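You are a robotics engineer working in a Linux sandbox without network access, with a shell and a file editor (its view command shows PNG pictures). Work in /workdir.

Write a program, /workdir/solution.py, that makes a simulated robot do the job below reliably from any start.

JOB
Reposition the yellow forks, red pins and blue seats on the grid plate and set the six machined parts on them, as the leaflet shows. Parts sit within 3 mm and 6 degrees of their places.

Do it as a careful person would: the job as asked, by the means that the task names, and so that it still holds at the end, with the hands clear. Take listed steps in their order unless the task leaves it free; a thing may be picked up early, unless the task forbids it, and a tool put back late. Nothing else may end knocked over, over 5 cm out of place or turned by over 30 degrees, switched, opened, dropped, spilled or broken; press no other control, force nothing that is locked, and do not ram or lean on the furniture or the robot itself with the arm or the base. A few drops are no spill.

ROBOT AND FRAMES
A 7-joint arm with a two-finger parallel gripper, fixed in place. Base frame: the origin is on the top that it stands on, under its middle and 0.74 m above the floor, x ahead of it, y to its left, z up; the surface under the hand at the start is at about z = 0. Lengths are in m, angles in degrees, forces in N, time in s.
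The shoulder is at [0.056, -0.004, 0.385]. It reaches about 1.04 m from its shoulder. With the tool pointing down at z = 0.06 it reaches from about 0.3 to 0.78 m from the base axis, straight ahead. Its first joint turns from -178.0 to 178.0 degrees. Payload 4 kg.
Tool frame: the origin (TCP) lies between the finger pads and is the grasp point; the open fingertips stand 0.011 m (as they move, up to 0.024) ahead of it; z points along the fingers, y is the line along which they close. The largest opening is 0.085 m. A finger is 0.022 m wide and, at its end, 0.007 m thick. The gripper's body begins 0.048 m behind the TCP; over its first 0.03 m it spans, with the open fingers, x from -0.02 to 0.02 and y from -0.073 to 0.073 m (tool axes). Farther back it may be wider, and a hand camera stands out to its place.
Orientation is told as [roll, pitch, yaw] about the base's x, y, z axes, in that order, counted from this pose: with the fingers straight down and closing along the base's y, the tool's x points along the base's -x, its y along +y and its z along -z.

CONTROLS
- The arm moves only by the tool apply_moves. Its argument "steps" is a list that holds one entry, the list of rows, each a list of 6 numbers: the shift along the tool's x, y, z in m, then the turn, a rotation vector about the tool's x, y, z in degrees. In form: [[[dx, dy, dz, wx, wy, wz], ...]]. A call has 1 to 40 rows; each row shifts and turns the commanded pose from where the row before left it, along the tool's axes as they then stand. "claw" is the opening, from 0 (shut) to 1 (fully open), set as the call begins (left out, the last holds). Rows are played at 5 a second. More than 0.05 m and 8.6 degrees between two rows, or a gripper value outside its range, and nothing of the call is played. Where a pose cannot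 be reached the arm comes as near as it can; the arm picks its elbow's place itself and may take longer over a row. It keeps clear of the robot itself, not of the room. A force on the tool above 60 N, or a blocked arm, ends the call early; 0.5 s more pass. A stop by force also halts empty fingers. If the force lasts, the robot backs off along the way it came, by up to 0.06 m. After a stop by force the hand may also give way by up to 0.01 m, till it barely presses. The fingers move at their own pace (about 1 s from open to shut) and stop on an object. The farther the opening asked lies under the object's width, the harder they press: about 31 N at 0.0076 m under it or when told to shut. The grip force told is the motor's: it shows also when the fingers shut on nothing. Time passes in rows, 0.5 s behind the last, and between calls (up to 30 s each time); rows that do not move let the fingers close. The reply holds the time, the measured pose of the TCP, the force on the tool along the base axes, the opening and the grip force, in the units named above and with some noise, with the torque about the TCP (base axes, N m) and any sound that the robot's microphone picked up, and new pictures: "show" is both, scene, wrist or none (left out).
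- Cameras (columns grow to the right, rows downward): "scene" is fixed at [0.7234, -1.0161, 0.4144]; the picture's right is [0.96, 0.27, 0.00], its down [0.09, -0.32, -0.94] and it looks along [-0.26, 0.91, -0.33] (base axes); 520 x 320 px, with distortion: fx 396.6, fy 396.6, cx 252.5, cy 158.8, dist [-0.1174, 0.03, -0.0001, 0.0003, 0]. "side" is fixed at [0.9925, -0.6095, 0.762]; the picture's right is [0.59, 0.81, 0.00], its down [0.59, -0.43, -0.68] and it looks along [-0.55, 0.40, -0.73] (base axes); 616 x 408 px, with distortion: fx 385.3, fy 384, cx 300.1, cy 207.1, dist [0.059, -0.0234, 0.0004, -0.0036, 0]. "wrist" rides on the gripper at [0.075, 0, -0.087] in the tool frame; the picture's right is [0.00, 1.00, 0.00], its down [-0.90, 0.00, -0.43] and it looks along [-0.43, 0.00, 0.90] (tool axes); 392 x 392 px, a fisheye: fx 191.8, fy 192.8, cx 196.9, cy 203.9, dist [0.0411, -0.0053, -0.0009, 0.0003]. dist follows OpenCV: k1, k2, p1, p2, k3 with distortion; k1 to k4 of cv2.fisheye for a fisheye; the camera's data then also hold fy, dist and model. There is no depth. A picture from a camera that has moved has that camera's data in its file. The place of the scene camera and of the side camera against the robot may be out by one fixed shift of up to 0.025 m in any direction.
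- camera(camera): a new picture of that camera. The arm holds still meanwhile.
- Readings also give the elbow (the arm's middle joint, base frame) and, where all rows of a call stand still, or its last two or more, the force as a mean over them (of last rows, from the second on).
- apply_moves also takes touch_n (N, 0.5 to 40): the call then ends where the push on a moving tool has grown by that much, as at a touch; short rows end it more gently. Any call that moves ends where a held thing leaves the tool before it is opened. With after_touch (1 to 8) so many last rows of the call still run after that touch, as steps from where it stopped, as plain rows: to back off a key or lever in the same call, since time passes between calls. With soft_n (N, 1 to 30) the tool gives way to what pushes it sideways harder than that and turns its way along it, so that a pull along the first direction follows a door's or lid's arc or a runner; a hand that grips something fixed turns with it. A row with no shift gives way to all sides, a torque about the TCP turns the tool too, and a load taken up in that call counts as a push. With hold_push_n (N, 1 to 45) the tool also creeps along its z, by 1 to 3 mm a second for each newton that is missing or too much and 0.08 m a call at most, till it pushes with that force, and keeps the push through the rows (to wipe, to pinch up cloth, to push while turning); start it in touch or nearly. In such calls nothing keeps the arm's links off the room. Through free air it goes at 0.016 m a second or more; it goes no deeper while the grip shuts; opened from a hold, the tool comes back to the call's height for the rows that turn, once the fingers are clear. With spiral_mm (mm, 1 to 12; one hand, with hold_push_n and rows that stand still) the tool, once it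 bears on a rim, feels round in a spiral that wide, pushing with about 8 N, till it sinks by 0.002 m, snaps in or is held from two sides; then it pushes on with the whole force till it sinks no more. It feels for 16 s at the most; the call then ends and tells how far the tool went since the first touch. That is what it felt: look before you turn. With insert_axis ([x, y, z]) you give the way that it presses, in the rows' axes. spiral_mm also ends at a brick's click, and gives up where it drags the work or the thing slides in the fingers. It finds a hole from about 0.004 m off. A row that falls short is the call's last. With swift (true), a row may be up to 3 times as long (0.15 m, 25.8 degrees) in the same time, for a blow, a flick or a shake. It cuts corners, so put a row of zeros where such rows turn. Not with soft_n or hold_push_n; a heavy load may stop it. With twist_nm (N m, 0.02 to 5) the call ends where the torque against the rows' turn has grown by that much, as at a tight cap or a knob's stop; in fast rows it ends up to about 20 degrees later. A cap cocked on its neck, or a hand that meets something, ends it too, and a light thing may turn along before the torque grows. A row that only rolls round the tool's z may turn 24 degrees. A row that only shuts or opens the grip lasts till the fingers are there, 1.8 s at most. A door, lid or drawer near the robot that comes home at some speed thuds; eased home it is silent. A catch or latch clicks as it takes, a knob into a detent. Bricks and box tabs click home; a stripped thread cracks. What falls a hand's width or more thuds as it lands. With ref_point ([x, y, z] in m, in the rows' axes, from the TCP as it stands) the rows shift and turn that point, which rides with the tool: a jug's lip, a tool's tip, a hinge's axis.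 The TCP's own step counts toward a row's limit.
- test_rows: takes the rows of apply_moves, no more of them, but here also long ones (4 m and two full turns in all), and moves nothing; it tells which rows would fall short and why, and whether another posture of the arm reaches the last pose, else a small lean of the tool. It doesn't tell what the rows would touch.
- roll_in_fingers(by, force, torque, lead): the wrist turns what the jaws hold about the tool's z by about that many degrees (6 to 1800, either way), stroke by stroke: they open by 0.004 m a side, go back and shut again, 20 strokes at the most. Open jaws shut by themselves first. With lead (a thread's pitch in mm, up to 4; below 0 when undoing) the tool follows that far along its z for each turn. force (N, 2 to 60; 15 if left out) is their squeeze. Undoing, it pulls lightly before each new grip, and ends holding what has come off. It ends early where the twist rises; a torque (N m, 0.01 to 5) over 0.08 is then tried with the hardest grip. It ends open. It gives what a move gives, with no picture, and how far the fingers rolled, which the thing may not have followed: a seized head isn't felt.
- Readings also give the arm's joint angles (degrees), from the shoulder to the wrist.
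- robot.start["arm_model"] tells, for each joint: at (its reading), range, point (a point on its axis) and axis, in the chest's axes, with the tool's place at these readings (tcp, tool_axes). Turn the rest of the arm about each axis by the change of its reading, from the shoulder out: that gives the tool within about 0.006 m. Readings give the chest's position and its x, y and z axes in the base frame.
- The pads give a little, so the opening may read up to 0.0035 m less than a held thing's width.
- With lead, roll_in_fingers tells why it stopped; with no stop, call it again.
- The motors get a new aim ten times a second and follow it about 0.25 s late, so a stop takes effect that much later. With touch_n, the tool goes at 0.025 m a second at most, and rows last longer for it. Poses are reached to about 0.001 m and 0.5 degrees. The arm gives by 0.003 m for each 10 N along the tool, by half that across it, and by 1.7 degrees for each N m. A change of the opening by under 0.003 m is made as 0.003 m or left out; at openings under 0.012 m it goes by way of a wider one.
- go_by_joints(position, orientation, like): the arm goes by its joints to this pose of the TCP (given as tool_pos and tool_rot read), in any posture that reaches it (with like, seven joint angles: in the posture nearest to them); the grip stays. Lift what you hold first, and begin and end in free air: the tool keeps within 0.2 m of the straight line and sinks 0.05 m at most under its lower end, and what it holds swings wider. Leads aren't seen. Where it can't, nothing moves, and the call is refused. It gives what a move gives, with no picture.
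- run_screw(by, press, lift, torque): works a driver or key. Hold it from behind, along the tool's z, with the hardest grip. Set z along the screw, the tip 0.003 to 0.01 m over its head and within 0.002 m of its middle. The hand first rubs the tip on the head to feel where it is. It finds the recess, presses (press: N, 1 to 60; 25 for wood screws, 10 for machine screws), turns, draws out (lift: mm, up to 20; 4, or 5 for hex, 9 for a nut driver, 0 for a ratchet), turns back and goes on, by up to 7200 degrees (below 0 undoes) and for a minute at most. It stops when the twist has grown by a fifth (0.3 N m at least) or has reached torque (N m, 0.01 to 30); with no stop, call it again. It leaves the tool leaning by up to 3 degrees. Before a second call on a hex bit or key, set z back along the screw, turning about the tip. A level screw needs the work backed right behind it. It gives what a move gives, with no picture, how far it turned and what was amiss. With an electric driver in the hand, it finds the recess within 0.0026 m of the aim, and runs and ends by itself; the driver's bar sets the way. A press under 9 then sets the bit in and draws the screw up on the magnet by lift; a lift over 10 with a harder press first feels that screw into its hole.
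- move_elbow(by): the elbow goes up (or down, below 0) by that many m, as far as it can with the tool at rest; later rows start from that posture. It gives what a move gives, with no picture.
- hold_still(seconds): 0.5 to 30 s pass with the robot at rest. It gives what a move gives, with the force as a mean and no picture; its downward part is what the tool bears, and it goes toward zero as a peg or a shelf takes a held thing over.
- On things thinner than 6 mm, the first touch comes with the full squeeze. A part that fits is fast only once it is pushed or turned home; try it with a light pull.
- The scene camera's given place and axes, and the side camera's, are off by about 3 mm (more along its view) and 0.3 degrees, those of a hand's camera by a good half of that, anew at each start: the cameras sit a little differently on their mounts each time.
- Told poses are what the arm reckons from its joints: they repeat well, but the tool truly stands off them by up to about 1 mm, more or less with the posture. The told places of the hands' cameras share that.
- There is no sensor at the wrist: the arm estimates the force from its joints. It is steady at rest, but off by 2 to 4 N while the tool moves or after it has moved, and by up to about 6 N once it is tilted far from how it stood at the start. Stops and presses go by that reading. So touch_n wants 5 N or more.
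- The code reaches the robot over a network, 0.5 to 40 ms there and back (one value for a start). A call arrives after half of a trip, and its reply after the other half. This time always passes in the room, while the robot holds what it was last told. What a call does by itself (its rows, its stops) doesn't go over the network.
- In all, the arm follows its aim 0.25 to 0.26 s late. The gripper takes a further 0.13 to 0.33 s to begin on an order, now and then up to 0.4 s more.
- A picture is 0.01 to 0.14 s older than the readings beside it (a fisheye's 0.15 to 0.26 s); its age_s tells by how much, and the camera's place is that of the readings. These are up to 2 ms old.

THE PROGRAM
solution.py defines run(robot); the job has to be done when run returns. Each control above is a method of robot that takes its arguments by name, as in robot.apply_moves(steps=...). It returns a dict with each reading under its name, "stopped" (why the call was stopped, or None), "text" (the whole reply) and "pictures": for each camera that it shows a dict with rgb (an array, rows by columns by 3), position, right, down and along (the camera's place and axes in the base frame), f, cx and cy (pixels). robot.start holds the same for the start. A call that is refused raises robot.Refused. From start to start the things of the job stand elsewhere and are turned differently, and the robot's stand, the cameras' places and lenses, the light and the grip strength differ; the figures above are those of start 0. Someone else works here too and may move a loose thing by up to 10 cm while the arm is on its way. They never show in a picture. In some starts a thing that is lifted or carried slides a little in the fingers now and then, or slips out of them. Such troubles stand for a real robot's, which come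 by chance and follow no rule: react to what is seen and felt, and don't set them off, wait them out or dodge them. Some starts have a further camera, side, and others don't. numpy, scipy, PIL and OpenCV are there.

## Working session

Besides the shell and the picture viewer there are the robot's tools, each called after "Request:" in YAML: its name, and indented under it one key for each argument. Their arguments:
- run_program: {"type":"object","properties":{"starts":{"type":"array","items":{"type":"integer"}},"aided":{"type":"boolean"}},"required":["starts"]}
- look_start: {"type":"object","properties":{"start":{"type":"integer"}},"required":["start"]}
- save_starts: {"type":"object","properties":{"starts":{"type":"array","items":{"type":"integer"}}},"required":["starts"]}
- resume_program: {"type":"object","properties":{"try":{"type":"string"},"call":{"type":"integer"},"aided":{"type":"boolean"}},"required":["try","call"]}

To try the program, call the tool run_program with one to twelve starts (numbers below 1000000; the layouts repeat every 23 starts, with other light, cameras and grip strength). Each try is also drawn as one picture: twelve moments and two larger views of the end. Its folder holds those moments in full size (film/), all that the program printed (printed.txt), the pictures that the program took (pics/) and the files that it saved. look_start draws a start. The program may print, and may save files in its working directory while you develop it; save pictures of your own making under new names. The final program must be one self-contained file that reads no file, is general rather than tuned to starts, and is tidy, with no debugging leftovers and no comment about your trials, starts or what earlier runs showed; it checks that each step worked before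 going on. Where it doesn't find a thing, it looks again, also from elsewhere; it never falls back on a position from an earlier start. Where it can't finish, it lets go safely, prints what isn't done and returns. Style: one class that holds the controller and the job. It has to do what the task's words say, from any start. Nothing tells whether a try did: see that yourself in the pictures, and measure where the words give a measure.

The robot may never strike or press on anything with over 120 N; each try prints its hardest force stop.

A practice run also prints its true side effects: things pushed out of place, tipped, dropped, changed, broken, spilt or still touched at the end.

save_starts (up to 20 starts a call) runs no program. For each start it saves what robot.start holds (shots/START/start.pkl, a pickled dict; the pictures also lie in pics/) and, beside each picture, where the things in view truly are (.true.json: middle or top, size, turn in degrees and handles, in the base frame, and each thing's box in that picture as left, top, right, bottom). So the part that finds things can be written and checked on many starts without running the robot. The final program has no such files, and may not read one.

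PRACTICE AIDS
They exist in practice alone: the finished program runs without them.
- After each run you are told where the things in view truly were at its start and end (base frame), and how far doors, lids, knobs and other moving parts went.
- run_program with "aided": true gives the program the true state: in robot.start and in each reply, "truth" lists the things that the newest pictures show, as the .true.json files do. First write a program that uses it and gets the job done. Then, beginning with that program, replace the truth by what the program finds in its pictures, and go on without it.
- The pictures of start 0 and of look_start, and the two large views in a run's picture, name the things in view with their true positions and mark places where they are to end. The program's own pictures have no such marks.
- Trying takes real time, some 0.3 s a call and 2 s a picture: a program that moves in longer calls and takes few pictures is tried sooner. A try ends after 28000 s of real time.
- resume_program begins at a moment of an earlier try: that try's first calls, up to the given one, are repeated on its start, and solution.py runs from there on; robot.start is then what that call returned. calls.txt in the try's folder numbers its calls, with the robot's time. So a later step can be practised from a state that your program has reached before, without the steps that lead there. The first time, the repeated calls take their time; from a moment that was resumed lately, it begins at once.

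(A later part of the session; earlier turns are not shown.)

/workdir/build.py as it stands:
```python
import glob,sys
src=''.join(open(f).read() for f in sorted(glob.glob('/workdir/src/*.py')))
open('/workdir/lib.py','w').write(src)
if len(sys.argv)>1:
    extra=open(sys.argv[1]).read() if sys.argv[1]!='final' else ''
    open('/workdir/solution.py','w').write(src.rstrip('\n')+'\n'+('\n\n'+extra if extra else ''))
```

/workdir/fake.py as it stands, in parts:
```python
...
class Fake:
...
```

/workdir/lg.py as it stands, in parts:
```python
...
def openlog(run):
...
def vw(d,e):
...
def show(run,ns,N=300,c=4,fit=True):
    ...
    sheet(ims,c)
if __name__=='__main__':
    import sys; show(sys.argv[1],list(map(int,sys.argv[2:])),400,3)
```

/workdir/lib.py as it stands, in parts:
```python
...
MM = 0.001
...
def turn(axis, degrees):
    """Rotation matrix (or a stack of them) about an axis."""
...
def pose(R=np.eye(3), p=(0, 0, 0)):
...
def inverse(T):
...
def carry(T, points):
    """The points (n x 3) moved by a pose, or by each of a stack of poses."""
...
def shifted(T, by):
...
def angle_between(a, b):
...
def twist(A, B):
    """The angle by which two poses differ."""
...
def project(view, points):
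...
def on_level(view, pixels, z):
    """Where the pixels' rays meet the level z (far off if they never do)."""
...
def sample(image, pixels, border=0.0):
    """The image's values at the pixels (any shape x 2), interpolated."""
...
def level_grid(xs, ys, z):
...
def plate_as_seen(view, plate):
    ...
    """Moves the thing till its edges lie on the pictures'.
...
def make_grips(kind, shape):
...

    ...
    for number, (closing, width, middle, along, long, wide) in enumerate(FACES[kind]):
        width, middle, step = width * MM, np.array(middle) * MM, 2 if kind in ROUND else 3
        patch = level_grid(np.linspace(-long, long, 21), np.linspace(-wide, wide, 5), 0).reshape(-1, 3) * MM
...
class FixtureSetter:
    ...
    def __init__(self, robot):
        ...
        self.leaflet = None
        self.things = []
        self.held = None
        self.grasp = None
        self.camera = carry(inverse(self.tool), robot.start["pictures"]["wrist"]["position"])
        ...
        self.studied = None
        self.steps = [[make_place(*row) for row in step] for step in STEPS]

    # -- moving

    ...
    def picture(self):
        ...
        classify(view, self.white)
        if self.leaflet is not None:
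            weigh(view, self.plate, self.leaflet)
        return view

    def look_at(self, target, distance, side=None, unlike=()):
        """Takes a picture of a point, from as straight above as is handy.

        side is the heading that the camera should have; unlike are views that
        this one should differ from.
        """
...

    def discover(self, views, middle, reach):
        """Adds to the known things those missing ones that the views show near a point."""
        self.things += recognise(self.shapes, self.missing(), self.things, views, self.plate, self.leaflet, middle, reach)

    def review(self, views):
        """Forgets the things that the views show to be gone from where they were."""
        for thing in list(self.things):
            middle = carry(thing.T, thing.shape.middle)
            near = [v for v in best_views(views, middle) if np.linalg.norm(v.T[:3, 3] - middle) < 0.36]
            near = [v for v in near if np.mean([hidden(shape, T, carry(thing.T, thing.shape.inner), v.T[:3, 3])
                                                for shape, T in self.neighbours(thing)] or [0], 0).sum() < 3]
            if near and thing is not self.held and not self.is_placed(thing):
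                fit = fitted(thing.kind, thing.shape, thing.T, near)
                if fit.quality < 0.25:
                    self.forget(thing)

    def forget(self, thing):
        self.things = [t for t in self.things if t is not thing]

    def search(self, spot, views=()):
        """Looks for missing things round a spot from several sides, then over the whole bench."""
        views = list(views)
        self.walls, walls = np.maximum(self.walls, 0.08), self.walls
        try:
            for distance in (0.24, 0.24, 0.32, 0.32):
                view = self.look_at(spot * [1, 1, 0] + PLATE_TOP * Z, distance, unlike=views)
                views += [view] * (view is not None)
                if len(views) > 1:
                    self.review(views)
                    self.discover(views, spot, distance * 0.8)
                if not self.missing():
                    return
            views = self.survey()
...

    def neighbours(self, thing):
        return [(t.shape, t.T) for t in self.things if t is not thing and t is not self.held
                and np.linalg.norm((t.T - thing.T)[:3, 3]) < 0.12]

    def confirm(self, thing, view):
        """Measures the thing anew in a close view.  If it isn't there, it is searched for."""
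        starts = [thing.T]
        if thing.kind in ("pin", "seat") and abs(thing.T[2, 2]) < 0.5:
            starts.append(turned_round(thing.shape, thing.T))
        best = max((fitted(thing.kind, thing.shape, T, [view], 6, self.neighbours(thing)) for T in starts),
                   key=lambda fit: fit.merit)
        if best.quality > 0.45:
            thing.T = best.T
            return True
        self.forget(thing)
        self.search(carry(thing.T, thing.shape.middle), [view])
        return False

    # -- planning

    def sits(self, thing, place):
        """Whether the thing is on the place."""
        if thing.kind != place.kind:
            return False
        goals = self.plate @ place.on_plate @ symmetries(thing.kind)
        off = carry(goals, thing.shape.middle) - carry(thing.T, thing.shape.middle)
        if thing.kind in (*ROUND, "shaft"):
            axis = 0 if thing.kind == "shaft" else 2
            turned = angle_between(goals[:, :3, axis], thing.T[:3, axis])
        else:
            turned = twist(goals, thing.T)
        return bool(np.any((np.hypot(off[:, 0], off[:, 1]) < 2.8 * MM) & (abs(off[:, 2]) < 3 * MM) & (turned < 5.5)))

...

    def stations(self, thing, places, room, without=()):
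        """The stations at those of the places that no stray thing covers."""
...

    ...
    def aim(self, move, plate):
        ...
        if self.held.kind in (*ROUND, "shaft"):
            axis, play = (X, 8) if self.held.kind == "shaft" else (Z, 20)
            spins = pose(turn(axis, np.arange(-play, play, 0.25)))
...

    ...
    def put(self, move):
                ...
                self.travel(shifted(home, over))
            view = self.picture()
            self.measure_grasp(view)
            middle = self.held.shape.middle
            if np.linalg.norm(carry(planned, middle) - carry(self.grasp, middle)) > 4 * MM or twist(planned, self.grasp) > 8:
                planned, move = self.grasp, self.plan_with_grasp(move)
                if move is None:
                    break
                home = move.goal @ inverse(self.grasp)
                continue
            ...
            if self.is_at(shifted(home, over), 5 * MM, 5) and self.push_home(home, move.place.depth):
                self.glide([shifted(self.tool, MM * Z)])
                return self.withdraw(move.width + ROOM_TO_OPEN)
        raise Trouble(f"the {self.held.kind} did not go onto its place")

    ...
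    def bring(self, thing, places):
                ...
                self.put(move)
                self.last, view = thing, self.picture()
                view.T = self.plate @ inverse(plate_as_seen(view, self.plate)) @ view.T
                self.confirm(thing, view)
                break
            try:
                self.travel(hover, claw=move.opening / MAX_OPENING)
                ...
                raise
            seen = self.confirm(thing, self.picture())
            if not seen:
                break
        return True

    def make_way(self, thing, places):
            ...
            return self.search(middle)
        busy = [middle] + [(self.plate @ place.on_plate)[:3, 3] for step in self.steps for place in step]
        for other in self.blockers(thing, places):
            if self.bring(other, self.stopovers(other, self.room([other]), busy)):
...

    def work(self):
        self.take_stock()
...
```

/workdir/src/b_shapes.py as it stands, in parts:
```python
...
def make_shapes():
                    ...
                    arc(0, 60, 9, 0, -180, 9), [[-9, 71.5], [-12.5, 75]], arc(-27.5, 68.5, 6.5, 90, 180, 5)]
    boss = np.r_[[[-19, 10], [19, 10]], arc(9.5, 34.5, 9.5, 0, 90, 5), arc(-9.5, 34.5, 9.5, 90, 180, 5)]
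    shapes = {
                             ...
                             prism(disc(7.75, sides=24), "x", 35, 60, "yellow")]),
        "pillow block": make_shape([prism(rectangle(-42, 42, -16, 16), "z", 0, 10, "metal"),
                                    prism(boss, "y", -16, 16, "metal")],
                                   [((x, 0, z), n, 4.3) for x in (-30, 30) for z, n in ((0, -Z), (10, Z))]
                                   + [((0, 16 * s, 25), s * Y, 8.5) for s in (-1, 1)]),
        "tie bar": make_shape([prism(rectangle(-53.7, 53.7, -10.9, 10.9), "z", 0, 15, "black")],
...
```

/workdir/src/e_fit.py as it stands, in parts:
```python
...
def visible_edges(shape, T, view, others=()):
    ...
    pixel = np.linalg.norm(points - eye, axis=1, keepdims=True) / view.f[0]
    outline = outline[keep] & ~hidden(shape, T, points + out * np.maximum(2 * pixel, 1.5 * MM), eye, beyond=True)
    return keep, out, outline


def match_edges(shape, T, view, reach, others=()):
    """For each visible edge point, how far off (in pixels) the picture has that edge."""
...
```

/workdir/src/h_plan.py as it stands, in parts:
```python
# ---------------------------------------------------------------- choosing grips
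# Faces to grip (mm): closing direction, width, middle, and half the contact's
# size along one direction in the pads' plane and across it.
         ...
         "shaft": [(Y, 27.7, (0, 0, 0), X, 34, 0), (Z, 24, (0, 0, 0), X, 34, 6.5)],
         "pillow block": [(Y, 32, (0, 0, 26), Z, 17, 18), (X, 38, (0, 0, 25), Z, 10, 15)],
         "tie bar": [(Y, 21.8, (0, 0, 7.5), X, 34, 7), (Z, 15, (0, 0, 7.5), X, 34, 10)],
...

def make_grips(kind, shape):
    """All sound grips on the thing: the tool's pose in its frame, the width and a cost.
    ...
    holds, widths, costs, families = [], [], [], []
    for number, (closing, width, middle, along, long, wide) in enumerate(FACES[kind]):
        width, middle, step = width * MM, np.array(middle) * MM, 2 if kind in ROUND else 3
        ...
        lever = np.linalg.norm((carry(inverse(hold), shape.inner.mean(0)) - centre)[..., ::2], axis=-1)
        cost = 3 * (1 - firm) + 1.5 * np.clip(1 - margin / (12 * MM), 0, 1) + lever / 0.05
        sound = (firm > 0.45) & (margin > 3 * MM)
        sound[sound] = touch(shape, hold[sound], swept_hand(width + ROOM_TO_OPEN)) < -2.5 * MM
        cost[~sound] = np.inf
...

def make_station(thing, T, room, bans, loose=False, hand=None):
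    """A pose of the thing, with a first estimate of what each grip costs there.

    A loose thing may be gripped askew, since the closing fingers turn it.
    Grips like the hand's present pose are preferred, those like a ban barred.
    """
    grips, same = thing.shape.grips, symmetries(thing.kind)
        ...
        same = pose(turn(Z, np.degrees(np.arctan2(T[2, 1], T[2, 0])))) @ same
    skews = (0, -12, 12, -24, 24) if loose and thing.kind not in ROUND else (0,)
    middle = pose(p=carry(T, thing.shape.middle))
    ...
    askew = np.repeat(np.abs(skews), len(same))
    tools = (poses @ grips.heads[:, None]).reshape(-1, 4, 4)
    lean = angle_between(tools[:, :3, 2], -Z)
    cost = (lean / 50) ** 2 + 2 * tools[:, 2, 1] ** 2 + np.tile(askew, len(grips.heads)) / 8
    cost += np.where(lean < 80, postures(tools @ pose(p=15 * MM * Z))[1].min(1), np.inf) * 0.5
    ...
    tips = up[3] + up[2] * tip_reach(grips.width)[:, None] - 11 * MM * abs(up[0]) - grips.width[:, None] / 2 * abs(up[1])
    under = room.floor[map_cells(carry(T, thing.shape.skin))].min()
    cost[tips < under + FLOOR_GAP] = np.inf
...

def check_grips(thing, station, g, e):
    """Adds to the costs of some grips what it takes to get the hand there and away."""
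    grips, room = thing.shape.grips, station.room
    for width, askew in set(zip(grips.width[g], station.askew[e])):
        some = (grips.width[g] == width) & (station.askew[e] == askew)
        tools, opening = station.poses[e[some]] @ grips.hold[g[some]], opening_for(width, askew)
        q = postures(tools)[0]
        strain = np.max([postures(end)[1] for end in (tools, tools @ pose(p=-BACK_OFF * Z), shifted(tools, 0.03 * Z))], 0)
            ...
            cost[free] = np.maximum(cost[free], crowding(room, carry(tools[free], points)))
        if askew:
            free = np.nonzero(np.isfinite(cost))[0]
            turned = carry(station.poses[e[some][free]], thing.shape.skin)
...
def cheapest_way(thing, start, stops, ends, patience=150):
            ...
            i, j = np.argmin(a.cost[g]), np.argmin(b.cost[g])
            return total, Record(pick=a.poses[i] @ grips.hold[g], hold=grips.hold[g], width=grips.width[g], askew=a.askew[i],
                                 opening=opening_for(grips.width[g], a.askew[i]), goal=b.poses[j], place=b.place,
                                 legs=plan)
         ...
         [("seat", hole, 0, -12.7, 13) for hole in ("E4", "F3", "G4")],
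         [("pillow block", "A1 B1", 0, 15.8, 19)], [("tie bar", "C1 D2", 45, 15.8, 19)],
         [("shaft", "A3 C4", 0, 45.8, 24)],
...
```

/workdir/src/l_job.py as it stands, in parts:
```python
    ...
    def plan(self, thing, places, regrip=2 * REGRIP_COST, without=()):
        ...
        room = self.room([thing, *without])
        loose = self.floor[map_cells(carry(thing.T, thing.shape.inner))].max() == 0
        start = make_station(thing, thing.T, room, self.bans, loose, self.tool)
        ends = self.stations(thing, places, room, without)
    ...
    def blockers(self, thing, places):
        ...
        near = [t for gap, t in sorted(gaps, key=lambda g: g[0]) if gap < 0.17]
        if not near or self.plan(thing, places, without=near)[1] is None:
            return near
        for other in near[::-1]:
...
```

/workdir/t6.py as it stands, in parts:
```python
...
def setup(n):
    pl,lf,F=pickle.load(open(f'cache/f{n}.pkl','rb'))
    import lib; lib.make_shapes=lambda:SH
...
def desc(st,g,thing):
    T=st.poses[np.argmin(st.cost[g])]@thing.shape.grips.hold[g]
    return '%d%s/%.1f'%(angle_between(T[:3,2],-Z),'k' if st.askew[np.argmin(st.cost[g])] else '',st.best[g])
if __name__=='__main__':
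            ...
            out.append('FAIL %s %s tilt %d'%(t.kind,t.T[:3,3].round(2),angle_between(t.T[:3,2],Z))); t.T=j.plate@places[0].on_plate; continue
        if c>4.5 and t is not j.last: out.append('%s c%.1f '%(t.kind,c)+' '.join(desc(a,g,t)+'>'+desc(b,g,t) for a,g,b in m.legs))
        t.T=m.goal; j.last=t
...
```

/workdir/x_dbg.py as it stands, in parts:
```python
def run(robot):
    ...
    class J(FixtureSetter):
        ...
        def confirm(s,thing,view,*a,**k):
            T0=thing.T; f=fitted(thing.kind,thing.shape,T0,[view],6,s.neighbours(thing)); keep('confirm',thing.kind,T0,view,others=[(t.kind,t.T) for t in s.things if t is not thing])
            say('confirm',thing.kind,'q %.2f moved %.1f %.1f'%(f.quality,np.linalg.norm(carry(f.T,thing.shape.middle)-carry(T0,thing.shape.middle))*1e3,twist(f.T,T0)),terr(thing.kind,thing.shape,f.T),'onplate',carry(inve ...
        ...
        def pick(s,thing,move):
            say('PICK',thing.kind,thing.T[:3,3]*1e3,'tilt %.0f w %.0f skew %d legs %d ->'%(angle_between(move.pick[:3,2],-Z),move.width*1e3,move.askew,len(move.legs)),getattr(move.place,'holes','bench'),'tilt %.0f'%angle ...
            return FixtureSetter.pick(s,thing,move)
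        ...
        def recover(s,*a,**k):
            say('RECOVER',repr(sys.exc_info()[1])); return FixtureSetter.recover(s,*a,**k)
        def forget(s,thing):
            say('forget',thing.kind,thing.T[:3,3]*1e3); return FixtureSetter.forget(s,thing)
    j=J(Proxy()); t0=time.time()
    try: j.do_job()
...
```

View /workdir/v/a.png

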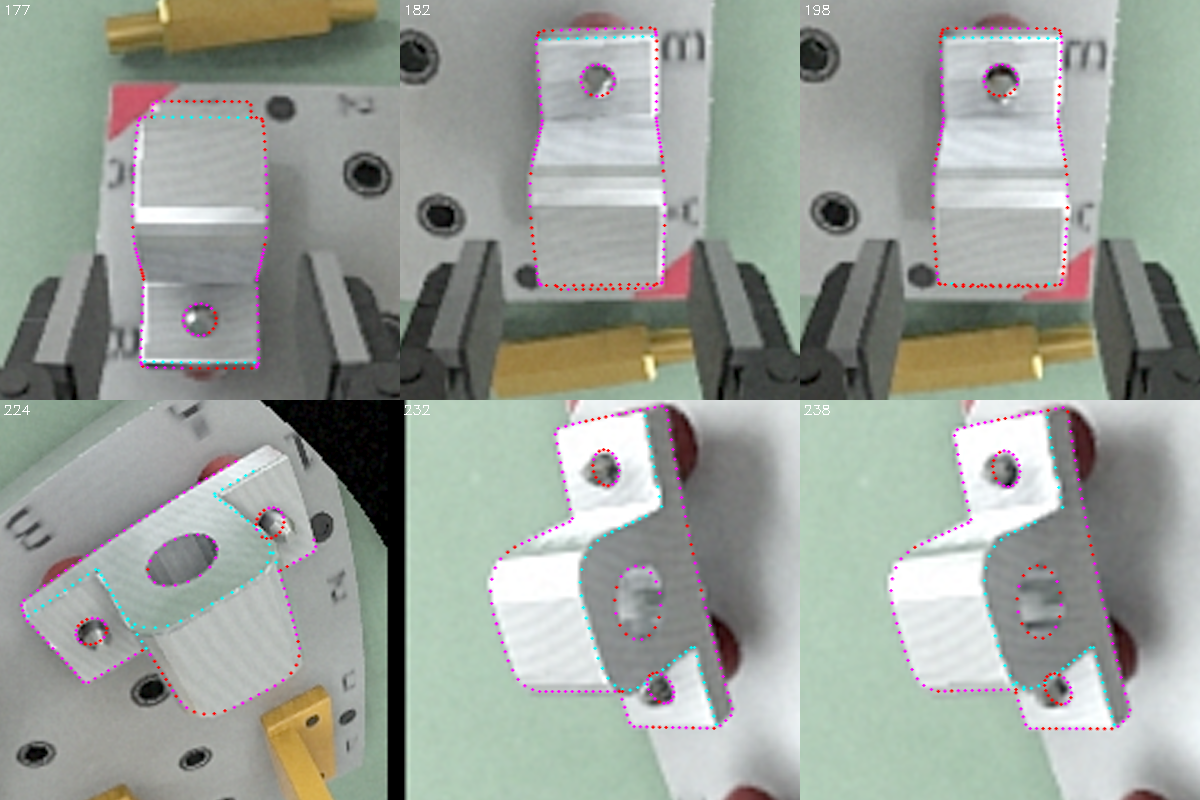

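```bash
cd /workdir; python3 - <<'EOF'
import re
def sub(f,a,b,n=1):
    s=open(f).read(); assert s.count(a)>=1,(f,a); open(f,'w').write(s.replace(a,b))
sub('src/b_shapes.py','''boss = np.r_[[[-19, 10], [19, 10]], arc(9.5, 34.5, 9.5, 0, 90, 5), arc(-9.5, 34.5, 9.5, 90, 180, 5)]''','''boss = np.r_[[[-18, 9.7], [18, 9.7]], arc(8, 34, 10, 0, 90, 4), arc(-8, 34, 10, 90, 180, 4)]''')
sub('src/b_shapes.py','''"z", 0, 10, "metal"),
                                    prism(boss''','''"z", 0.3, 9.7, "metal"),
                                    prism(boss''')
sub('src/b_shapes.py','''[((x, 0, z), n, 4.3) for x in (-30, 30) for z, n in ((0, -Z), (10, Z))]
                                   + [((0, 16 * s, 25), s * Y, 8.5)''','''[((x, 0, z), n, 4.6) for x in (-30, 30) for z, n in ((0.3, -Z), (9.7, Z))]
                                   + [((0, 16 * s, 26), s * Y, 8.5)''')
sub('src/h_plan.py','(X, 38, (0, 0, 25), Z, 10, 15)','(X, 36, (0, 0, 24), Z, 10, 15)')
sub('src/h_plan.py','"A1 B1", 0, 15.8, 19)], [("tie bar", "C1 D2", 45, 15.8, 19)','"A1 B1", 0, 16, 19)], [("tie bar", "C1 D2", 45, 16, 19)')
sub('src/e_fit.py','''    outline = outline[keep] & ~hidden(shape, T, points + out * np.maximum(2 * pixel, 1.5 * MM), eye, beyond=True)
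''','''    outline = outline[keep]
    for other, place in [(shape, T), *others]:
        if other.colour == shape.colour:
            outline &= ~hidden(other, place, points + out * np.maximum(2 * pixel, 1.5 * MM), eye, beyond=True)
''')
EOF
cat > ed.py <<'EOF'
def sub(f,a,b):
    f='/workdir/src/'+f; s=open(f).read(); assert s.count(a)==1,(f,s.count(a),a); open(f,'w').write(s.replace(a,b))
def between(f,a,b,new):
    f='/workdir/src/'+f; s=open(f).read(); i=s.index(a); k=s.index(b,i+1) if b else len(s); open(f,'w').write(s[:i]+new+s[k:])
EOF
python3 build.py
cat > t7.py <<'EOF'
from t6 import *
def top(n,c,half=0.13,N=400):
    pl,vs,lf=prep(n); v=best_views(vs,np.r_[c,0.02],1)[0]
    g=level_grid(np.linspace(c[0]-half,c[0]+half,N),np.linspace(c[1]+half,c[1]-half,N),0.02)
    im=sample(v.rgb,project(v,g))[...,::-1].copy()
    for k,T in pickle.load(open(f'cache/f{n}.pkl','rb'))[2]:
        for p in on_level(v,project(v,carry(T,SH[k].edges[::5,0])),0.02): cv2.circle(im,(int((p[0]-c[0]+half)/2/half*N),int((c[1]+half-p[1])/2/half*N)),1,(255,0,255),-1)
    cv2.putText(im,str(n),(3,14),0,0.5,(0,0,255),1); return im
if __name__=='__main__':
    sheet([top(7,(0.36,0.16)),top(9,(0.95,0.1)),top(17,(0.54,0.11)),top(20,(0.70,0.12))],4)
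EOF
export OMP_NUM_THREADS=1 OPENBLAS_NUM_THREADS=1; rm -f v/a.png; python3 t7.py
```

```text
(no output)
```

View /workdir/v/a.png

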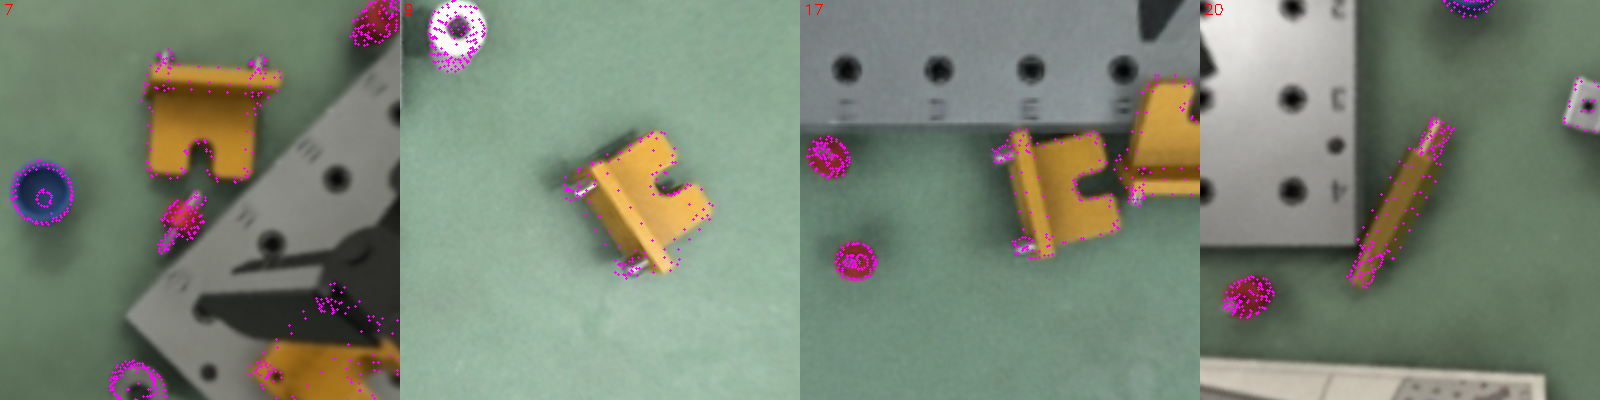

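```bash
cd /workdir; python3 - <<'EOF'
from ed import *
between('h_plan.py','# Faces to grip','def make_grips','''# Faces to grip (mm): closing direction, width, middle, half the contact's size
# along one direction in the pads' plane and across it, and a cost.

FACES = {"fork": [(s * X, 68, (0, 17.2, 47), Z, 21, 6.5, 0) for s in (1, -1)]
         + [(s * Y, 13.7, (0, 17.2, 44), Z, 8, 30, 0) for s in (1, -1)]
         + [(s * Y, 13.7, (x, 17.2, 56), Z, 16, 10, 1) for s in (1, -1) for x in (-22, 22)]
         + [(s * X, 80, (0, 6, 18), Y, 17, 4.5, 3) for s in (1, -1)],
         "pin": [(Y, 23.7, (0, 0, 20.6), Z, 7.4, 0, 0)] + [(s * Z, 46.5, (0, 0, 23.5), X, 2, 2, 3) for s in (1, -1)],
         "seat": [(Y, 37.8, (0, 0, 24), Z, 11, 0, 0)] + [(s * Z, 35.6, (0, 0, 17.8), X, 4, 4, 3) for s in (1, -1)],
         "shaft": [(Y, 27.7, (0, 0, 0), X, 34, 0, 0), (Z, 24, (0, 0, 0), X, 34, 6.5, 0),
                   (Y, 27.7, (22, 0, 0), X, 12, 0, 1), (Z, 24, (22, 0, 0), X, 12, 6.5, 1)],
         "pillow block": [(Y, 32, (0, 0, 26), Z, 17, 18, 0), (X, 36, (0, 0, 24), Z, 10, 15, 0)],
         "tie bar": [(Y, 21.8, (0, 0, 7.5), X, 34, 7, 0), (Z, 15, (0, 0, 7.5), X, 34, 10, 0),
                     (Y, 21.8, (32, 0, 7.5), X, 20, 7, 1), (Z, 15, (32, 0, 7.5), X, 20, 10, 1)],
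         **dict.fromkeys(ROUND[2:], [(Y, 34, (0, 0, 34.1), Z, 4.4, 0, 0), (Y, 28, (0, 0, 15), Z, 14, 0, 2)]
                         + [(s * Z, 38.6, (0, 0, 19.3), X, 9, 9, 2) for s in (1, -1)])}
BACK_OFF, REGRIP_COST = 55 * MM, 3.0
ROOM_TO_OPEN, LEAST_ROOM = 10 * MM, 4.5 * MM


''')
sub('h_plan.py','for number, (closing, width, middle, along, long, wide) in','for number, (closing, width, middle, along, long, wide, extra) in')
sub('h_plan.py','+ lever / 0.05\n','+ lever / 0.05 + extra\n')
sub('h_plan.py','swept_hand(width + ROOM_TO_OPEN)) < -2.5 * MM','swept_hand(min(width + ROOM_TO_OPEN, MAX_OPENING))) < -2 * MM')
sub('h_plan.py','''def make_station(thing, T, room, bans, loose=False, hand=None):''','''def make_station(thing, T, room, bans, hand=None):''')
sub('h_plan.py','''    A loose thing may be gripped askew, since the closing fingers turn it.
    Grips like the hand's present pose are preferred, those like a ban barred.
''','''    Where the thing is picked up (hand is then the hand's present pose, and
    grips like it are preferred) the fingers may come in barely open, or askew
    if it lies loose, since they turn it as they close.  Grips like a ban are barred.
''')
between('h_plan.py','    skews = (0, -12','    tools = (poses @ grips.heads','''    styles = [(0, ROOM_TO_OPEN, 0)] + [(0, LEAST_ROOM, 2.5)] * (hand is not None)
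    under = room.floor[map_cells(carry(T, thing.shape.inner))]
    if hand is not None and under.max() == 0 and thing.kind not in ROUND:
        styles += [(skew, ROOM_TO_OPEN + abs(skew) * 0.8 * MM, abs(skew) / 8) for skew in (-12, 12, -24, 24)]
    middle = pose(p=carry(T, thing.shape.middle))
    poses = np.concatenate([middle @ pose(turn(Z, skew)) @ inverse(middle) @ T @ same for skew, _, _ in styles])
    askew, slack, extra = np.repeat(styles, len(same), 0).T
''')
sub('h_plan.py','np.tile(askew, len(grips.heads)) / 8','np.tile(extra, len(grips.heads))')
between('h_plan.py','    under = room.floor[map_cells(carry(T, thing.shape.skin))].min()','def check_grips','''    cost[tips < under.min() + FLOOR_GAP] = np.inf
    return Record(T=T, place=None, poses=poses, askew=askew, slack=slack, room=room, cost=cost, best=cost.min(1),
                  checked=~np.isfinite(cost))


def in_the_hand(T):
    """The station of a thing that is held already."""
    return Record(poses=T[None], slack=np.zeros(1), cost=np.zeros((1, 1)), best=np.zeros(1), checked=np.ones((1, 1), bool))


''')
between('h_plan.py','    for width, askew in set(zip(','        q = postures(tools)[0]','''    for width, slack in set(zip(grips.width[g], station.slack[e])):
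        some = (grips.width[g] == width) & (station.slack[e] == slack)
        tools, opening = station.poses[e[some]] @ grips.hold[g[some]], min(width + slack, MAX_OPENING)
''')
sub('h_plan.py','        if askew:\n','        if slack > ROOM_TO_OPEN:\n')
sub('h_plan.py','''width=grips.width[g], askew=a.askew[i],
                                 opening=opening_for(grips.width[g], a.askew[i]), goal''','''width=grips.width[g],
                                 opening=min(grips.width[g] + a.slack[i], MAX_OPENING), goal''')
sub('l_job.py','''        loose = self.floor[map_cells(carry(thing.T, thing.shape.inner))].max() == 0
        start = make_station(thing, thing.T, room, self.bans, loose, self.tool)''','''        start = make_station(thing, thing.T, room, self.bans, self.tool)''')
sub('l_job.py','''without=near)[1] is None:
            return near''','''without=near)[1] is None:
            return []''')
EOF
sed -i "s/w %.0f skew %d legs/w %.0f open %d legs/; s/move.width\*1e3,move.askew/move.width*1e3,move.opening*1e3/" x_dbg.py
python3 - <<'EOF'
s=open('/workdir/t6.py').read()
s=s.replace("'k' if st.askew[np.argmin(st.cost[g])] else ''","{0.01:'',0.0045:'t'}.get(round(st.slack[np.argmin(st.cost[g])],4),'k')")
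s=s.replace("out.append('%s c%.1f '%(t.kind,c)","out.append('%s w%d c%.1f '%(t.kind,m.width*1e3,c)")
open('/workdir/t6.py','w').write(s)
EOF
python3 build.py; export OMP_NUM_THREADS=1 OPENBLAS_NUM_THREADS=1; python3 -c "
from sv import *
for k,s in SH.items(): print(k,len(s.grips.cost),len(s.grips.heads),dict(zip(*np.unique((s.grips.width*1e3).round(),return_counts=True))))" | sed 's/np.float64//g; s/np.int64//g'
python3 t6.py 7 9 > o1 & python3 t6.py 17 20 > o2; wait; cat o1 o2
```

```text
fork 17786 372 {(14.0): (9710), (68.0): (3678), (80.0): (4398)}
pin 6008 144 {(24.0): (2272), (46.0): (3736)}
seat 8498 144 {(36.0): (5512), (38.0): (2986)}
shaft 8369 184 {(24.0): (5010), (28.0): (3359)}
pillow block 3974 85 {(32.0): (2798), (36.0): (1176)}
tie bar 11372 186 {(15.0): (5862), (22.0): (5510)}
brass bush 15923 192 {(28.0): (3571), (34.0): (1826), (39.0): (10526)}
steel bush 15923 192 {(28.0): (3571), (34.0): (1826), (39.0): (10526)}
nylon bush 15923 192 {(28.0): (3571), (34.0): (1826), (39.0): (10526)}
7 18s 17 fork w68 c4.6 22/1.2>67/2.3 | pin w46 c11.9 7/1.6>7/0.0 22/0.2>67/1.8 | seat w37 c7.1 16/0.9>7/0.0 44/0.8>45/0.8 | shaft w24 c5.2 30/2.4>30/1.4
9 15s 18 fork w80 c13.0 59/2.4>59/1.4 60/1.5>52/1.1 | pin w23 c8.0 0/1.2>0/0.0 22/0.2>67/1.8 | seat w37 c7.1 21/1.0>15/0.1 44/0.8>45/0.8
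17 16s 17 fork w80 c12.4 0/2.2>0/0.0 59/1.4>30/0.4 | pin w23 c8.9 14/1.3>15/0.1 22/0.2>67/1.8 | seat w37 c4.6 26/1.6>67/1.8
20 17s 17 fork w68 c4.6 14/1.0>75/2.7 | fork w68 c6.5 37/1.3>52/1.1 0/0.0>0/0.0 | pin w23 c7.5 0/0.7>0/0.0 22/0.2>67/1.8 | shaft w27 c5.0 7/1.1>7/2.0
```

```bash
cd /workdir; python3 - <<'EOF'
from ed import *
sub('h_plan.py''',''' + [(s * Z, 35.6, (0, 0, 17.8), X, 4, 4, 3) for s in (1, -1)],''',',') if False else None
sub('h_plan.py',' + [(s * Z, 35.6, (0, 0, 17.8), X, 4, 4, 3) for s in (1, -1)],',',')
sub('h_plan.py','2 if kind in ROUND else 3','4 if extra else 2 if kind in ROUND else 3')
between('k_ctl.py','    def discover(self','    def search(self','''    def discover(self, views, middle, reach):
        """Adds to the known things those missing ones that the views show near a point."""
        for thing in self.lost:
            near = self.clear_views(thing, views)
            if thing.kind in self.missing() and len(near) > 1 and self.is_placed(thing):
                fit = self.refit(thing, near)
                if fit.quality > 0.5 and not any(overlap(fit.shape, fit.T, t) for t in self.things if t.kind == fit.kind):
                    self.things.append(fit)
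        self.things += recognise(self.shapes, self.missing(), self.things, views, self.plate, self.leaflet, middle, reach)

    def clear_views(self, thing, views):
        """Those of the views that show the thing from near by, with little in front of it."""
        points, clear = carry(thing.T, thing.shape.inner), []
        for view in best_views(views, points.mean(0)):
            eye = view.T[:3, 3]
            covered = np.any([~in_sight(view, points)] + [hidden(*other, points, eye) for other in self.neighbours(thing)], 0)
            clear += [view] * bool(np.linalg.norm(eye - points.mean(0)) < 0.36 and covered.mean() < 0.25)
        return clear

    def review(self, views):
        """Forgets the things that the views show to be gone from where they were, and lists them."""
        seen = [(thing, self.clear_views(thing, views)) for thing in self.things if thing is not self.held]
        gone = [thing for thing, near in seen if near and self.refit(thing, near, 4).quality < 0.2]
        for thing in gone:
            self.forget(thing)
        return gone

    def forget(self, thing):
        self.things = [t for t in self.things if t is not thing]
        self.lost.append(thing)

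''')
between('k_ctl.py','    def neighbours(self',None,'''    def neighbours(self, thing):
        return [(t.shape, t.T) for t in self.things if t is not thing and t is not self.held
                and np.linalg.norm((t.T - thing.T)[:3, 3]) < 0.12]

    def refit(self, thing, views, reach=6):
        """The thing as the views show it near where it was, or right on its place if that suits them as well."""
        kind, shape, others, starts = thing.kind, thing.shape, self.neighbours(thing), [thing.T]
        if kind in ("pin", "seat") and abs(thing.T[2, 2]) < 0.5:
            starts.append(turned_round(shape, thing.T))
        best = max((fitted(kind, shape, T, views, reach, others) for T in starts), key=lambda fit: fit.merit)
        for place in self.places:
            if self.sits(thing, place, 2.5) or self.sits(best, place, 2.5):
                goals = self.plate @ place.on_plate @ symmetries(kind)
                goal = goals[np.argmin(twist(goals, thing.T))]
                loose = (1, 1, 0.02, 15 if kind == "shaft" else 0.02, 0.02, 1)
                T, quality = fit_pose(shape, goal, views, loose, self.plate[:3, :3], 4, others=others)
                seated = Record(kind=kind, shape=shape, T=T, quality=quality)
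                if quality > best.quality - 0.15 and self.sits(seated, place, 1.3):
                    seated.T = pose(T[:3, :3], goal[:3, 3]) if kind == "shaft" else goal
                    return seated
        return best

    def confirm(self, thing, view):
        """Measures the thing anew in a close view.  If it isn't there, it is searched for."""
        fit = self.refit(thing, [view])
        if fit.quality > 0.45:
            thing.T = fit.T
            return True
        self.forget(thing)
        self.search(carry(thing.T, thing.shape.middle), [view])
        return False
''')
sub('k_ctl.py','''        self.things = []
''','''        self.things = []
        self.lost = []
''')
sub('k_ctl.py','''        self.steps = [[make_place(*row) for row in step] for step in STEPS]
''','''        self.steps = [[make_place(*row) for row in step] for step in STEPS]
        self.places = sum(self.steps, [])
''')
sub('k_ctl.py','''        if self.leaflet is not None:
            weigh(view, self.plate, self.leaflet)
        return view
''','''        if self.leaflet is not None:
            weigh(view, self.plate, self.leaflet)
        return view

    def squared(self, view):
        """The view, moved so that the plate's holes in it lie where they belong."""
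        view.T = self.plate @ inverse(plate_as_seen(view, self.plate)) @ view.T
        return view
''')
between('l_job.py','    def sits(self','    def stations(self','''    def sits(self, thing, place, slack=1.0):
        """Whether the thing is on the place."""
        if thing.kind != place.kind:
            return False
        goals = self.plate @ place.on_plate @ symmetries(thing.kind)
        off = carry(goals, thing.shape.middle) - carry(thing.T, thing.shape.middle)
        if thing.kind in (*ROUND, "shaft"):
            axis = 0 if thing.kind == "shaft" else 2
            turned = angle_between(goals[:, :3, axis], thing.T[:3, axis])
        else:
            turned = twist(goals, thing.T)
        return bool(np.any((np.linalg.norm(off, axis=1) < 2.8 * MM * slack) & (turned < 5 * slack)))

    def is_placed(self, thing):
        return any(self.sits(thing, place) for place in self.places)

''')
sub('l_job.py','axis, play = (X, 8) if','axis, play = (X, 0.1) if')
sub('l_job.py','''                self.glide([shifted(self.tool, MM * Z)])
''','''                if self.held.kind != "shaft":
                    self.glide([shifted(self.tool, MM * Z)])
''')
sub('l_job.py','''                self.last, view = thing, self.picture()
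                view.T = self.plate @ inverse(plate_as_seen(view, self.plate)) @ view.T
                self.confirm(thing, view)
                break
''','''                self.last = thing
                self.confirm(thing, self.squared(self.picture()))
                break
''')
sub('l_job.py','''            seen = self.confirm(thing, self.picture())
            if not seen:
                break
''','''            view = self.picture()
            seen = self.confirm(thing, view)
            if not seen:
                break
            for other in self.review([view]):
                self.search(carry(other.T, other.shape.middle), [view])
                return True
''')
sub('l_job.py','for step in self.steps for place in step]\n        for other','for place in self.places]\n        for other')
between('l_job.py','    def work(self',None,'''    def fill_places(self):
        tries = {}
        while places := self.open_places():
            name = places[0].kind, len(places)
            tries[name] = tries.get(name, 0) + 1
            if tries[name] > 12:
                raise Trouble(f"the {places[0].kind} would not go on")
            try:
                self.recover() if self.held else self.advance(places)
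            except Trouble as trouble:
                print(f"Trying again: {trouble}.")

    def inspect(self):
        """Looks once more at the machined parts; each can only lie right if what bears it does."""
        views = [self.look_at(carry(self.plate, [x, y, 0.02]), 0.22) for x, y in ((-0.09, -0.01), (0.12, 0.05))]
        views = [self.squared(view) for view in views if view is not None]
        for thing in [t for t in self.things if t.kind not in PEGGED]:
            middle = carry(thing.T, thing.shape.middle)
            near = self.clear_views(thing, views)
            if not near or not self.is_placed(fit := self.refit(thing, near[:1])) or fit.quality < 0.45:
                view = self.look_at(middle, 0.17, unlike=near)
                if view is not None:
                    self.confirm(thing, self.squared(view))

    def leave(self):
        """Lets go of whatever is in the hand and lifts the hand clear."""
        for _ in range(3):
            try:
                self.recover()
                return self.glide([shifted(self.tool, max(0, 0.2 - self.tool[2, 3]) * Z)], claw=1.0)
            except Trouble as trouble:
                print(f"While letting go: {trouble}.")

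    def do_job(self):
        try:
            self.take_stock()
            for _ in range(3):
                self.fill_places()
                self.inspect()
                if not self.open_places():
                    break
        except Trouble as trouble:
            print(f"Stopping: {trouble}.")
        self.leave()
        undone = [p for p in self.places if not any(self.sits(t, p) for t in self.things)]
        print("Not done: " + ", ".join(f"{p.kind} at {'-'.join(p.holes)}" for p in undone) if undone else "All is in place.")
''')
s=open('x_dbg.py').read()
s=s.replace("T0=thing.T; f=fitted(thing.kind,thing.shape,T0,[view],6,s.neighbours(thing));","T0=thing.T; f=s.refit(thing,[view]);")
s=s.replace("say('RECOVER',repr(sys.exc_info()[1])); return","say('RECOVER',s.held and s.held.kind,s.opening); return")
s=s.replace("    j=J(Proxy());","    import builtins; globals()['print']=lambda *a,**k:(builtins.print(*a,**k),k or builtins.print('***',*a,file=out,flush=True))\n    j=J(Proxy());")
open('x_dbg.py','w').write(s)
EOF
python3 build.py x_dbg.py; export OMP_NUM_THREADS=1 OPENBLAS_NUM_THREADS=1
cat > t9.py <<'EOF'
# review/refit on logged pictures: qualities of the things believed present
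from lg import *
from fake import Fake
import lib,sys; lib.make_shapes=lambda:SH
def job(d):
    j=FixtureSetter(Fake(0)); j.set_plate(d['plate']); j.leaflet=d['leaflet']; return j
if __name__=='__main__':
  for run in sys.argv[1:]:
    d=openlog(run); j=job(d); Q={}
    held={e['n'] for e in d['log'] if e['tag']=='grasp'}
    for e in d['log']:
        if e['tag']=='pic' and e['things'] and e['n'] not in held:
            v=vw(d,e); j.things=[Record(kind=k,shape=SH[k],T=T) for k,T in e['things']]
            for t in j.things:
                if j.clear_views(t,[v]):
                    q=j.refit(t,[v],4).quality; Q.setdefault((t.kind,j.is_placed(t)),[]).append((round(q,2),e['n']))
    for k in sorted(Q): print(k,len(Q[k]),sorted(Q[k])[:4])
EOF
python3 t9.py 013
```

```text
('brass bush', False) 28 [(0.39, 255), (0.41, 333), (0.42, 359), (0.43, 281)]
('fork', False) 3 [(0.74, 18), (0.8, 18), (0.85, 34)]
('fork', True) 164 [(0.57, 273), (0.57, 371), (0.57, 501), (0.58, 293)]
('nylon bush', False) 37 [(0.69, 321), (0.69, 373), (0.69, 503), (0.7, 403)]
('pillow block', False) 3 [(0.56, 182), (0.6, 132), (0.72, 165)]
('pillow block', True) 85 [(0.53, 443), (0.54, 198), (0.54, 547), (0.55, 177)]
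('pin', False) 11 [(0.68, 18), (0.68, 92), (0.72, 46), (0.74, 32)]
('pin', True) 22 [(0.59, 94), (0.64, 108), (0.68, 148), (0.7, 62)]
('seat', False) 15 [(0.65, 94), (0.72, 62), (0.76, 46), (0.78, 78)]
('seat', True) 130 [(0.61, 160), (0.63, 501), (0.67, 293), (0.68, 160)]
('shaft', False) 8 [(0.47, 108), (0.57, 132), (0.61, 182), (0.68, 198)]
('shaft', True) 1 [(0.52, 238)]
('steel bush', False) 14 [(0.59, 255), (0.62, 437), (0.63, 307), (0.63, 411)]
('tie bar', False) 3 [(0.77, 203), (0.91, 132), (0.93, 165)]
('tie bar', True) 77 [(0.61, 253), (0.67, 411), (0.68, 244), (0.7, 281)]
```

Request:
run_program:
  starts: [14,3]
  aided: true

```text
start 14: the program ran to its end; ended at 492 s after 282 calls; force stops 0; side effects: none; picture: runs/014_start14/film.png
truly, at the start (base frame, m): yellow fork middle [0.3, 0.301, 0.045], turned 180.0 degrees; yellow fork middle [0.3, 0.241, 0.045], turned 180.0 degrees; red locating pin middle [0.644, 0.045, 0.024], turned 18.0 degrees; red locating pin middle [0.45, 0.185, 0.031], turned 180.0 degrees; red locating pin middle [0.465, 0.39, 0.024], turned -93.0 degrees; red locating pin middle [0.091, 0.347, 0.024], turned 95.0 degrees; blue seat middle [0.584, 0.374, 0.019], turned 4.0 degrees; blue seat middle [0.728, 0.122, 0.018], turned -93.0 degrees; blue seat middle [0.406, 0.396, 0.018], turned -11.0 degrees; brass shaft middle [0.712, 0.286, 0.012], turned 100.0 degrees; pillow block middle [0.905, 0.307, 0.022], turned 157.0 degrees; black tie bar middle [0.886, 0.101, 0.008], turned -161.0 degrees; brass bush middle [0.208, 0.286, 0.02], turned 47.0 degrees; steel bush middle [0.143, 0.208, 0.02], turned 141.0 degrees; nylon bush middle [0.321, 0.428, 0.02], turned -99.0 degrees
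truly, at the end (base frame, m): yellow fork middle [0.514, 0.155, 0.045], turned -90.0 degrees; yellow fork middle [0.626, 0.155, 0.045], turned 90.0 degrees; red locating pin middle [0.57, 0.305, 0.031], turned 79.0 degrees; red locating pin middle [0.51, 0.305, 0.031], turned 138.0 degrees; red locating pin middle [0.45, 0.245, 0.031], turned -18.0 degrees; red locating pin middle [0.63, 0.305, 0.031], turned -174.0 degrees; blue seat middle [0.33, 0.185, 0.025], turned 28.0 degrees; blue seat middle [0.27, 0.125, 0.025], turned -169.0 degrees; blue seat middle [0.39, 0.125, 0.025], turned 74.0 degrees; brass shaft middle [0.571, 0.156, 0.066], turned -180.0 degrees; pillow block middle [0.601, 0.305, 0.058], turned 180.0 degrees; black tie bar middle [0.48, 0.276, 0.044], turned -135.0 degrees; brass bush middle [0.39, 0.126, 0.052], turned 74.0 degrees; steel bush middle [0.329, 0.185, 0.052], turned -88.0 degrees; nylon bush middle [0.27, 0.126, 0.052], turned -144.0 degrees; leaflet middle [0.358, -0.098, 0.133], turned 176.0 degrees
Trying again: the grip on the tie bar failed.
All is in place.

start 3: the program ran to its end; ended at 1162 s after 628 calls; force stops 0; side effects: none; picture: runs/014_start3/film.png
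truly, at the start (base frame, m): yellow fork middle [0.221, 0.468, 0.018], turned 121.0 degrees; yellow fork middle [0.25, 0.241, 0.045], turned -180.0 degrees; red locating pin middle [0.168, 0.238, 0.024], turned -73.0 degrees; red locating pin middle [0.503, 0.078, 0.024], turned -12.0 degrees; red locating pin middle [0.466, 0.45, 0.024], turned 91.0 degrees; red locating pin middle [0.132, 0.393, 0.012], turned -56.0 degrees; blue seat middle [0.618, 0.446, 0.018], turned 2.0 degrees; blue seat middle [0.364, 0.379, 0.019], turned -2.0 degrees; blue seat middle [0.339, 0.069, 0.018], turned -19.0 degrees; brass shaft middle [0.82, 0.078, 0.012], turned 90.0 degrees; pillow block middle [0.7, 0.499, 0.022], turned -106.0 degrees; black tie bar middle [0.743, 0.208, 0.008], turned 166.0 degrees; brass bush middle [0.221, 0.376, 0.02], turned -17.0 degrees; steel bush middle [0.117, 0.431, 0.02], turned 7.0 degrees; nylon bush middle [0.098, 0.271, 0.02], turned -164.0 degrees; leaflet middle [0.369, -0.087, 0.133], turned 179.0 degrees
truly, at the end (base frame, m): yellow fork middle [0.576, 0.155, 0.045], turned 90.0 degrees; yellow fork middle [0.464, 0.155, 0.045], turned -90.0 degrees; red locating pin middle [0.58, 0.305, 0.031], turned 90.0 degrees; red locating pin middle [0.46, 0.305, 0.031], turned -103.0 degrees; red locating pin middle [0.4, 0.245, 0.031], turned -110.0 degrees; red locating pin middle [0.52, 0.305, 0.031], turned 102.0 degrees; blue seat middle [0.22, 0.125, 0.025], turned 122.0 degrees; blue seat middle [0.28, 0.185, 0.025], turned 71.0 degrees; blue seat middle [0.34, 0.126, 0.025], turned 11.0 degrees; brass shaft middle [0.82, 0.078, 0.012], turned 90.0 degrees; pillow block middle [0.551, 0.306, 0.058], turned 1.0 degrees; black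 tie bar middle [0.743, 0.208, 0.008], turned 166.0 degrees; brass bush middle [0.221, 0.376, 0.02], turned -17.0 degrees; steel bush middle [0.119, 0.43, 0.02], turned 6.0 degrees; nylon bush middle [0.098, 0.271, 0.02], turned -164.0 degrees; leaflet middle [0.369, -0.087, 0.133], turned 179.0 degrees
Trying again: the pin did not go onto its place.
Stopping: the pin would not go on.
Not done: pin at A1, pin at B1, pillow block at A1-B1, tie bar at C1-D2, shaft at A3-C4, brass bush at E4, steel bush at F3, nylon bush at G4
```

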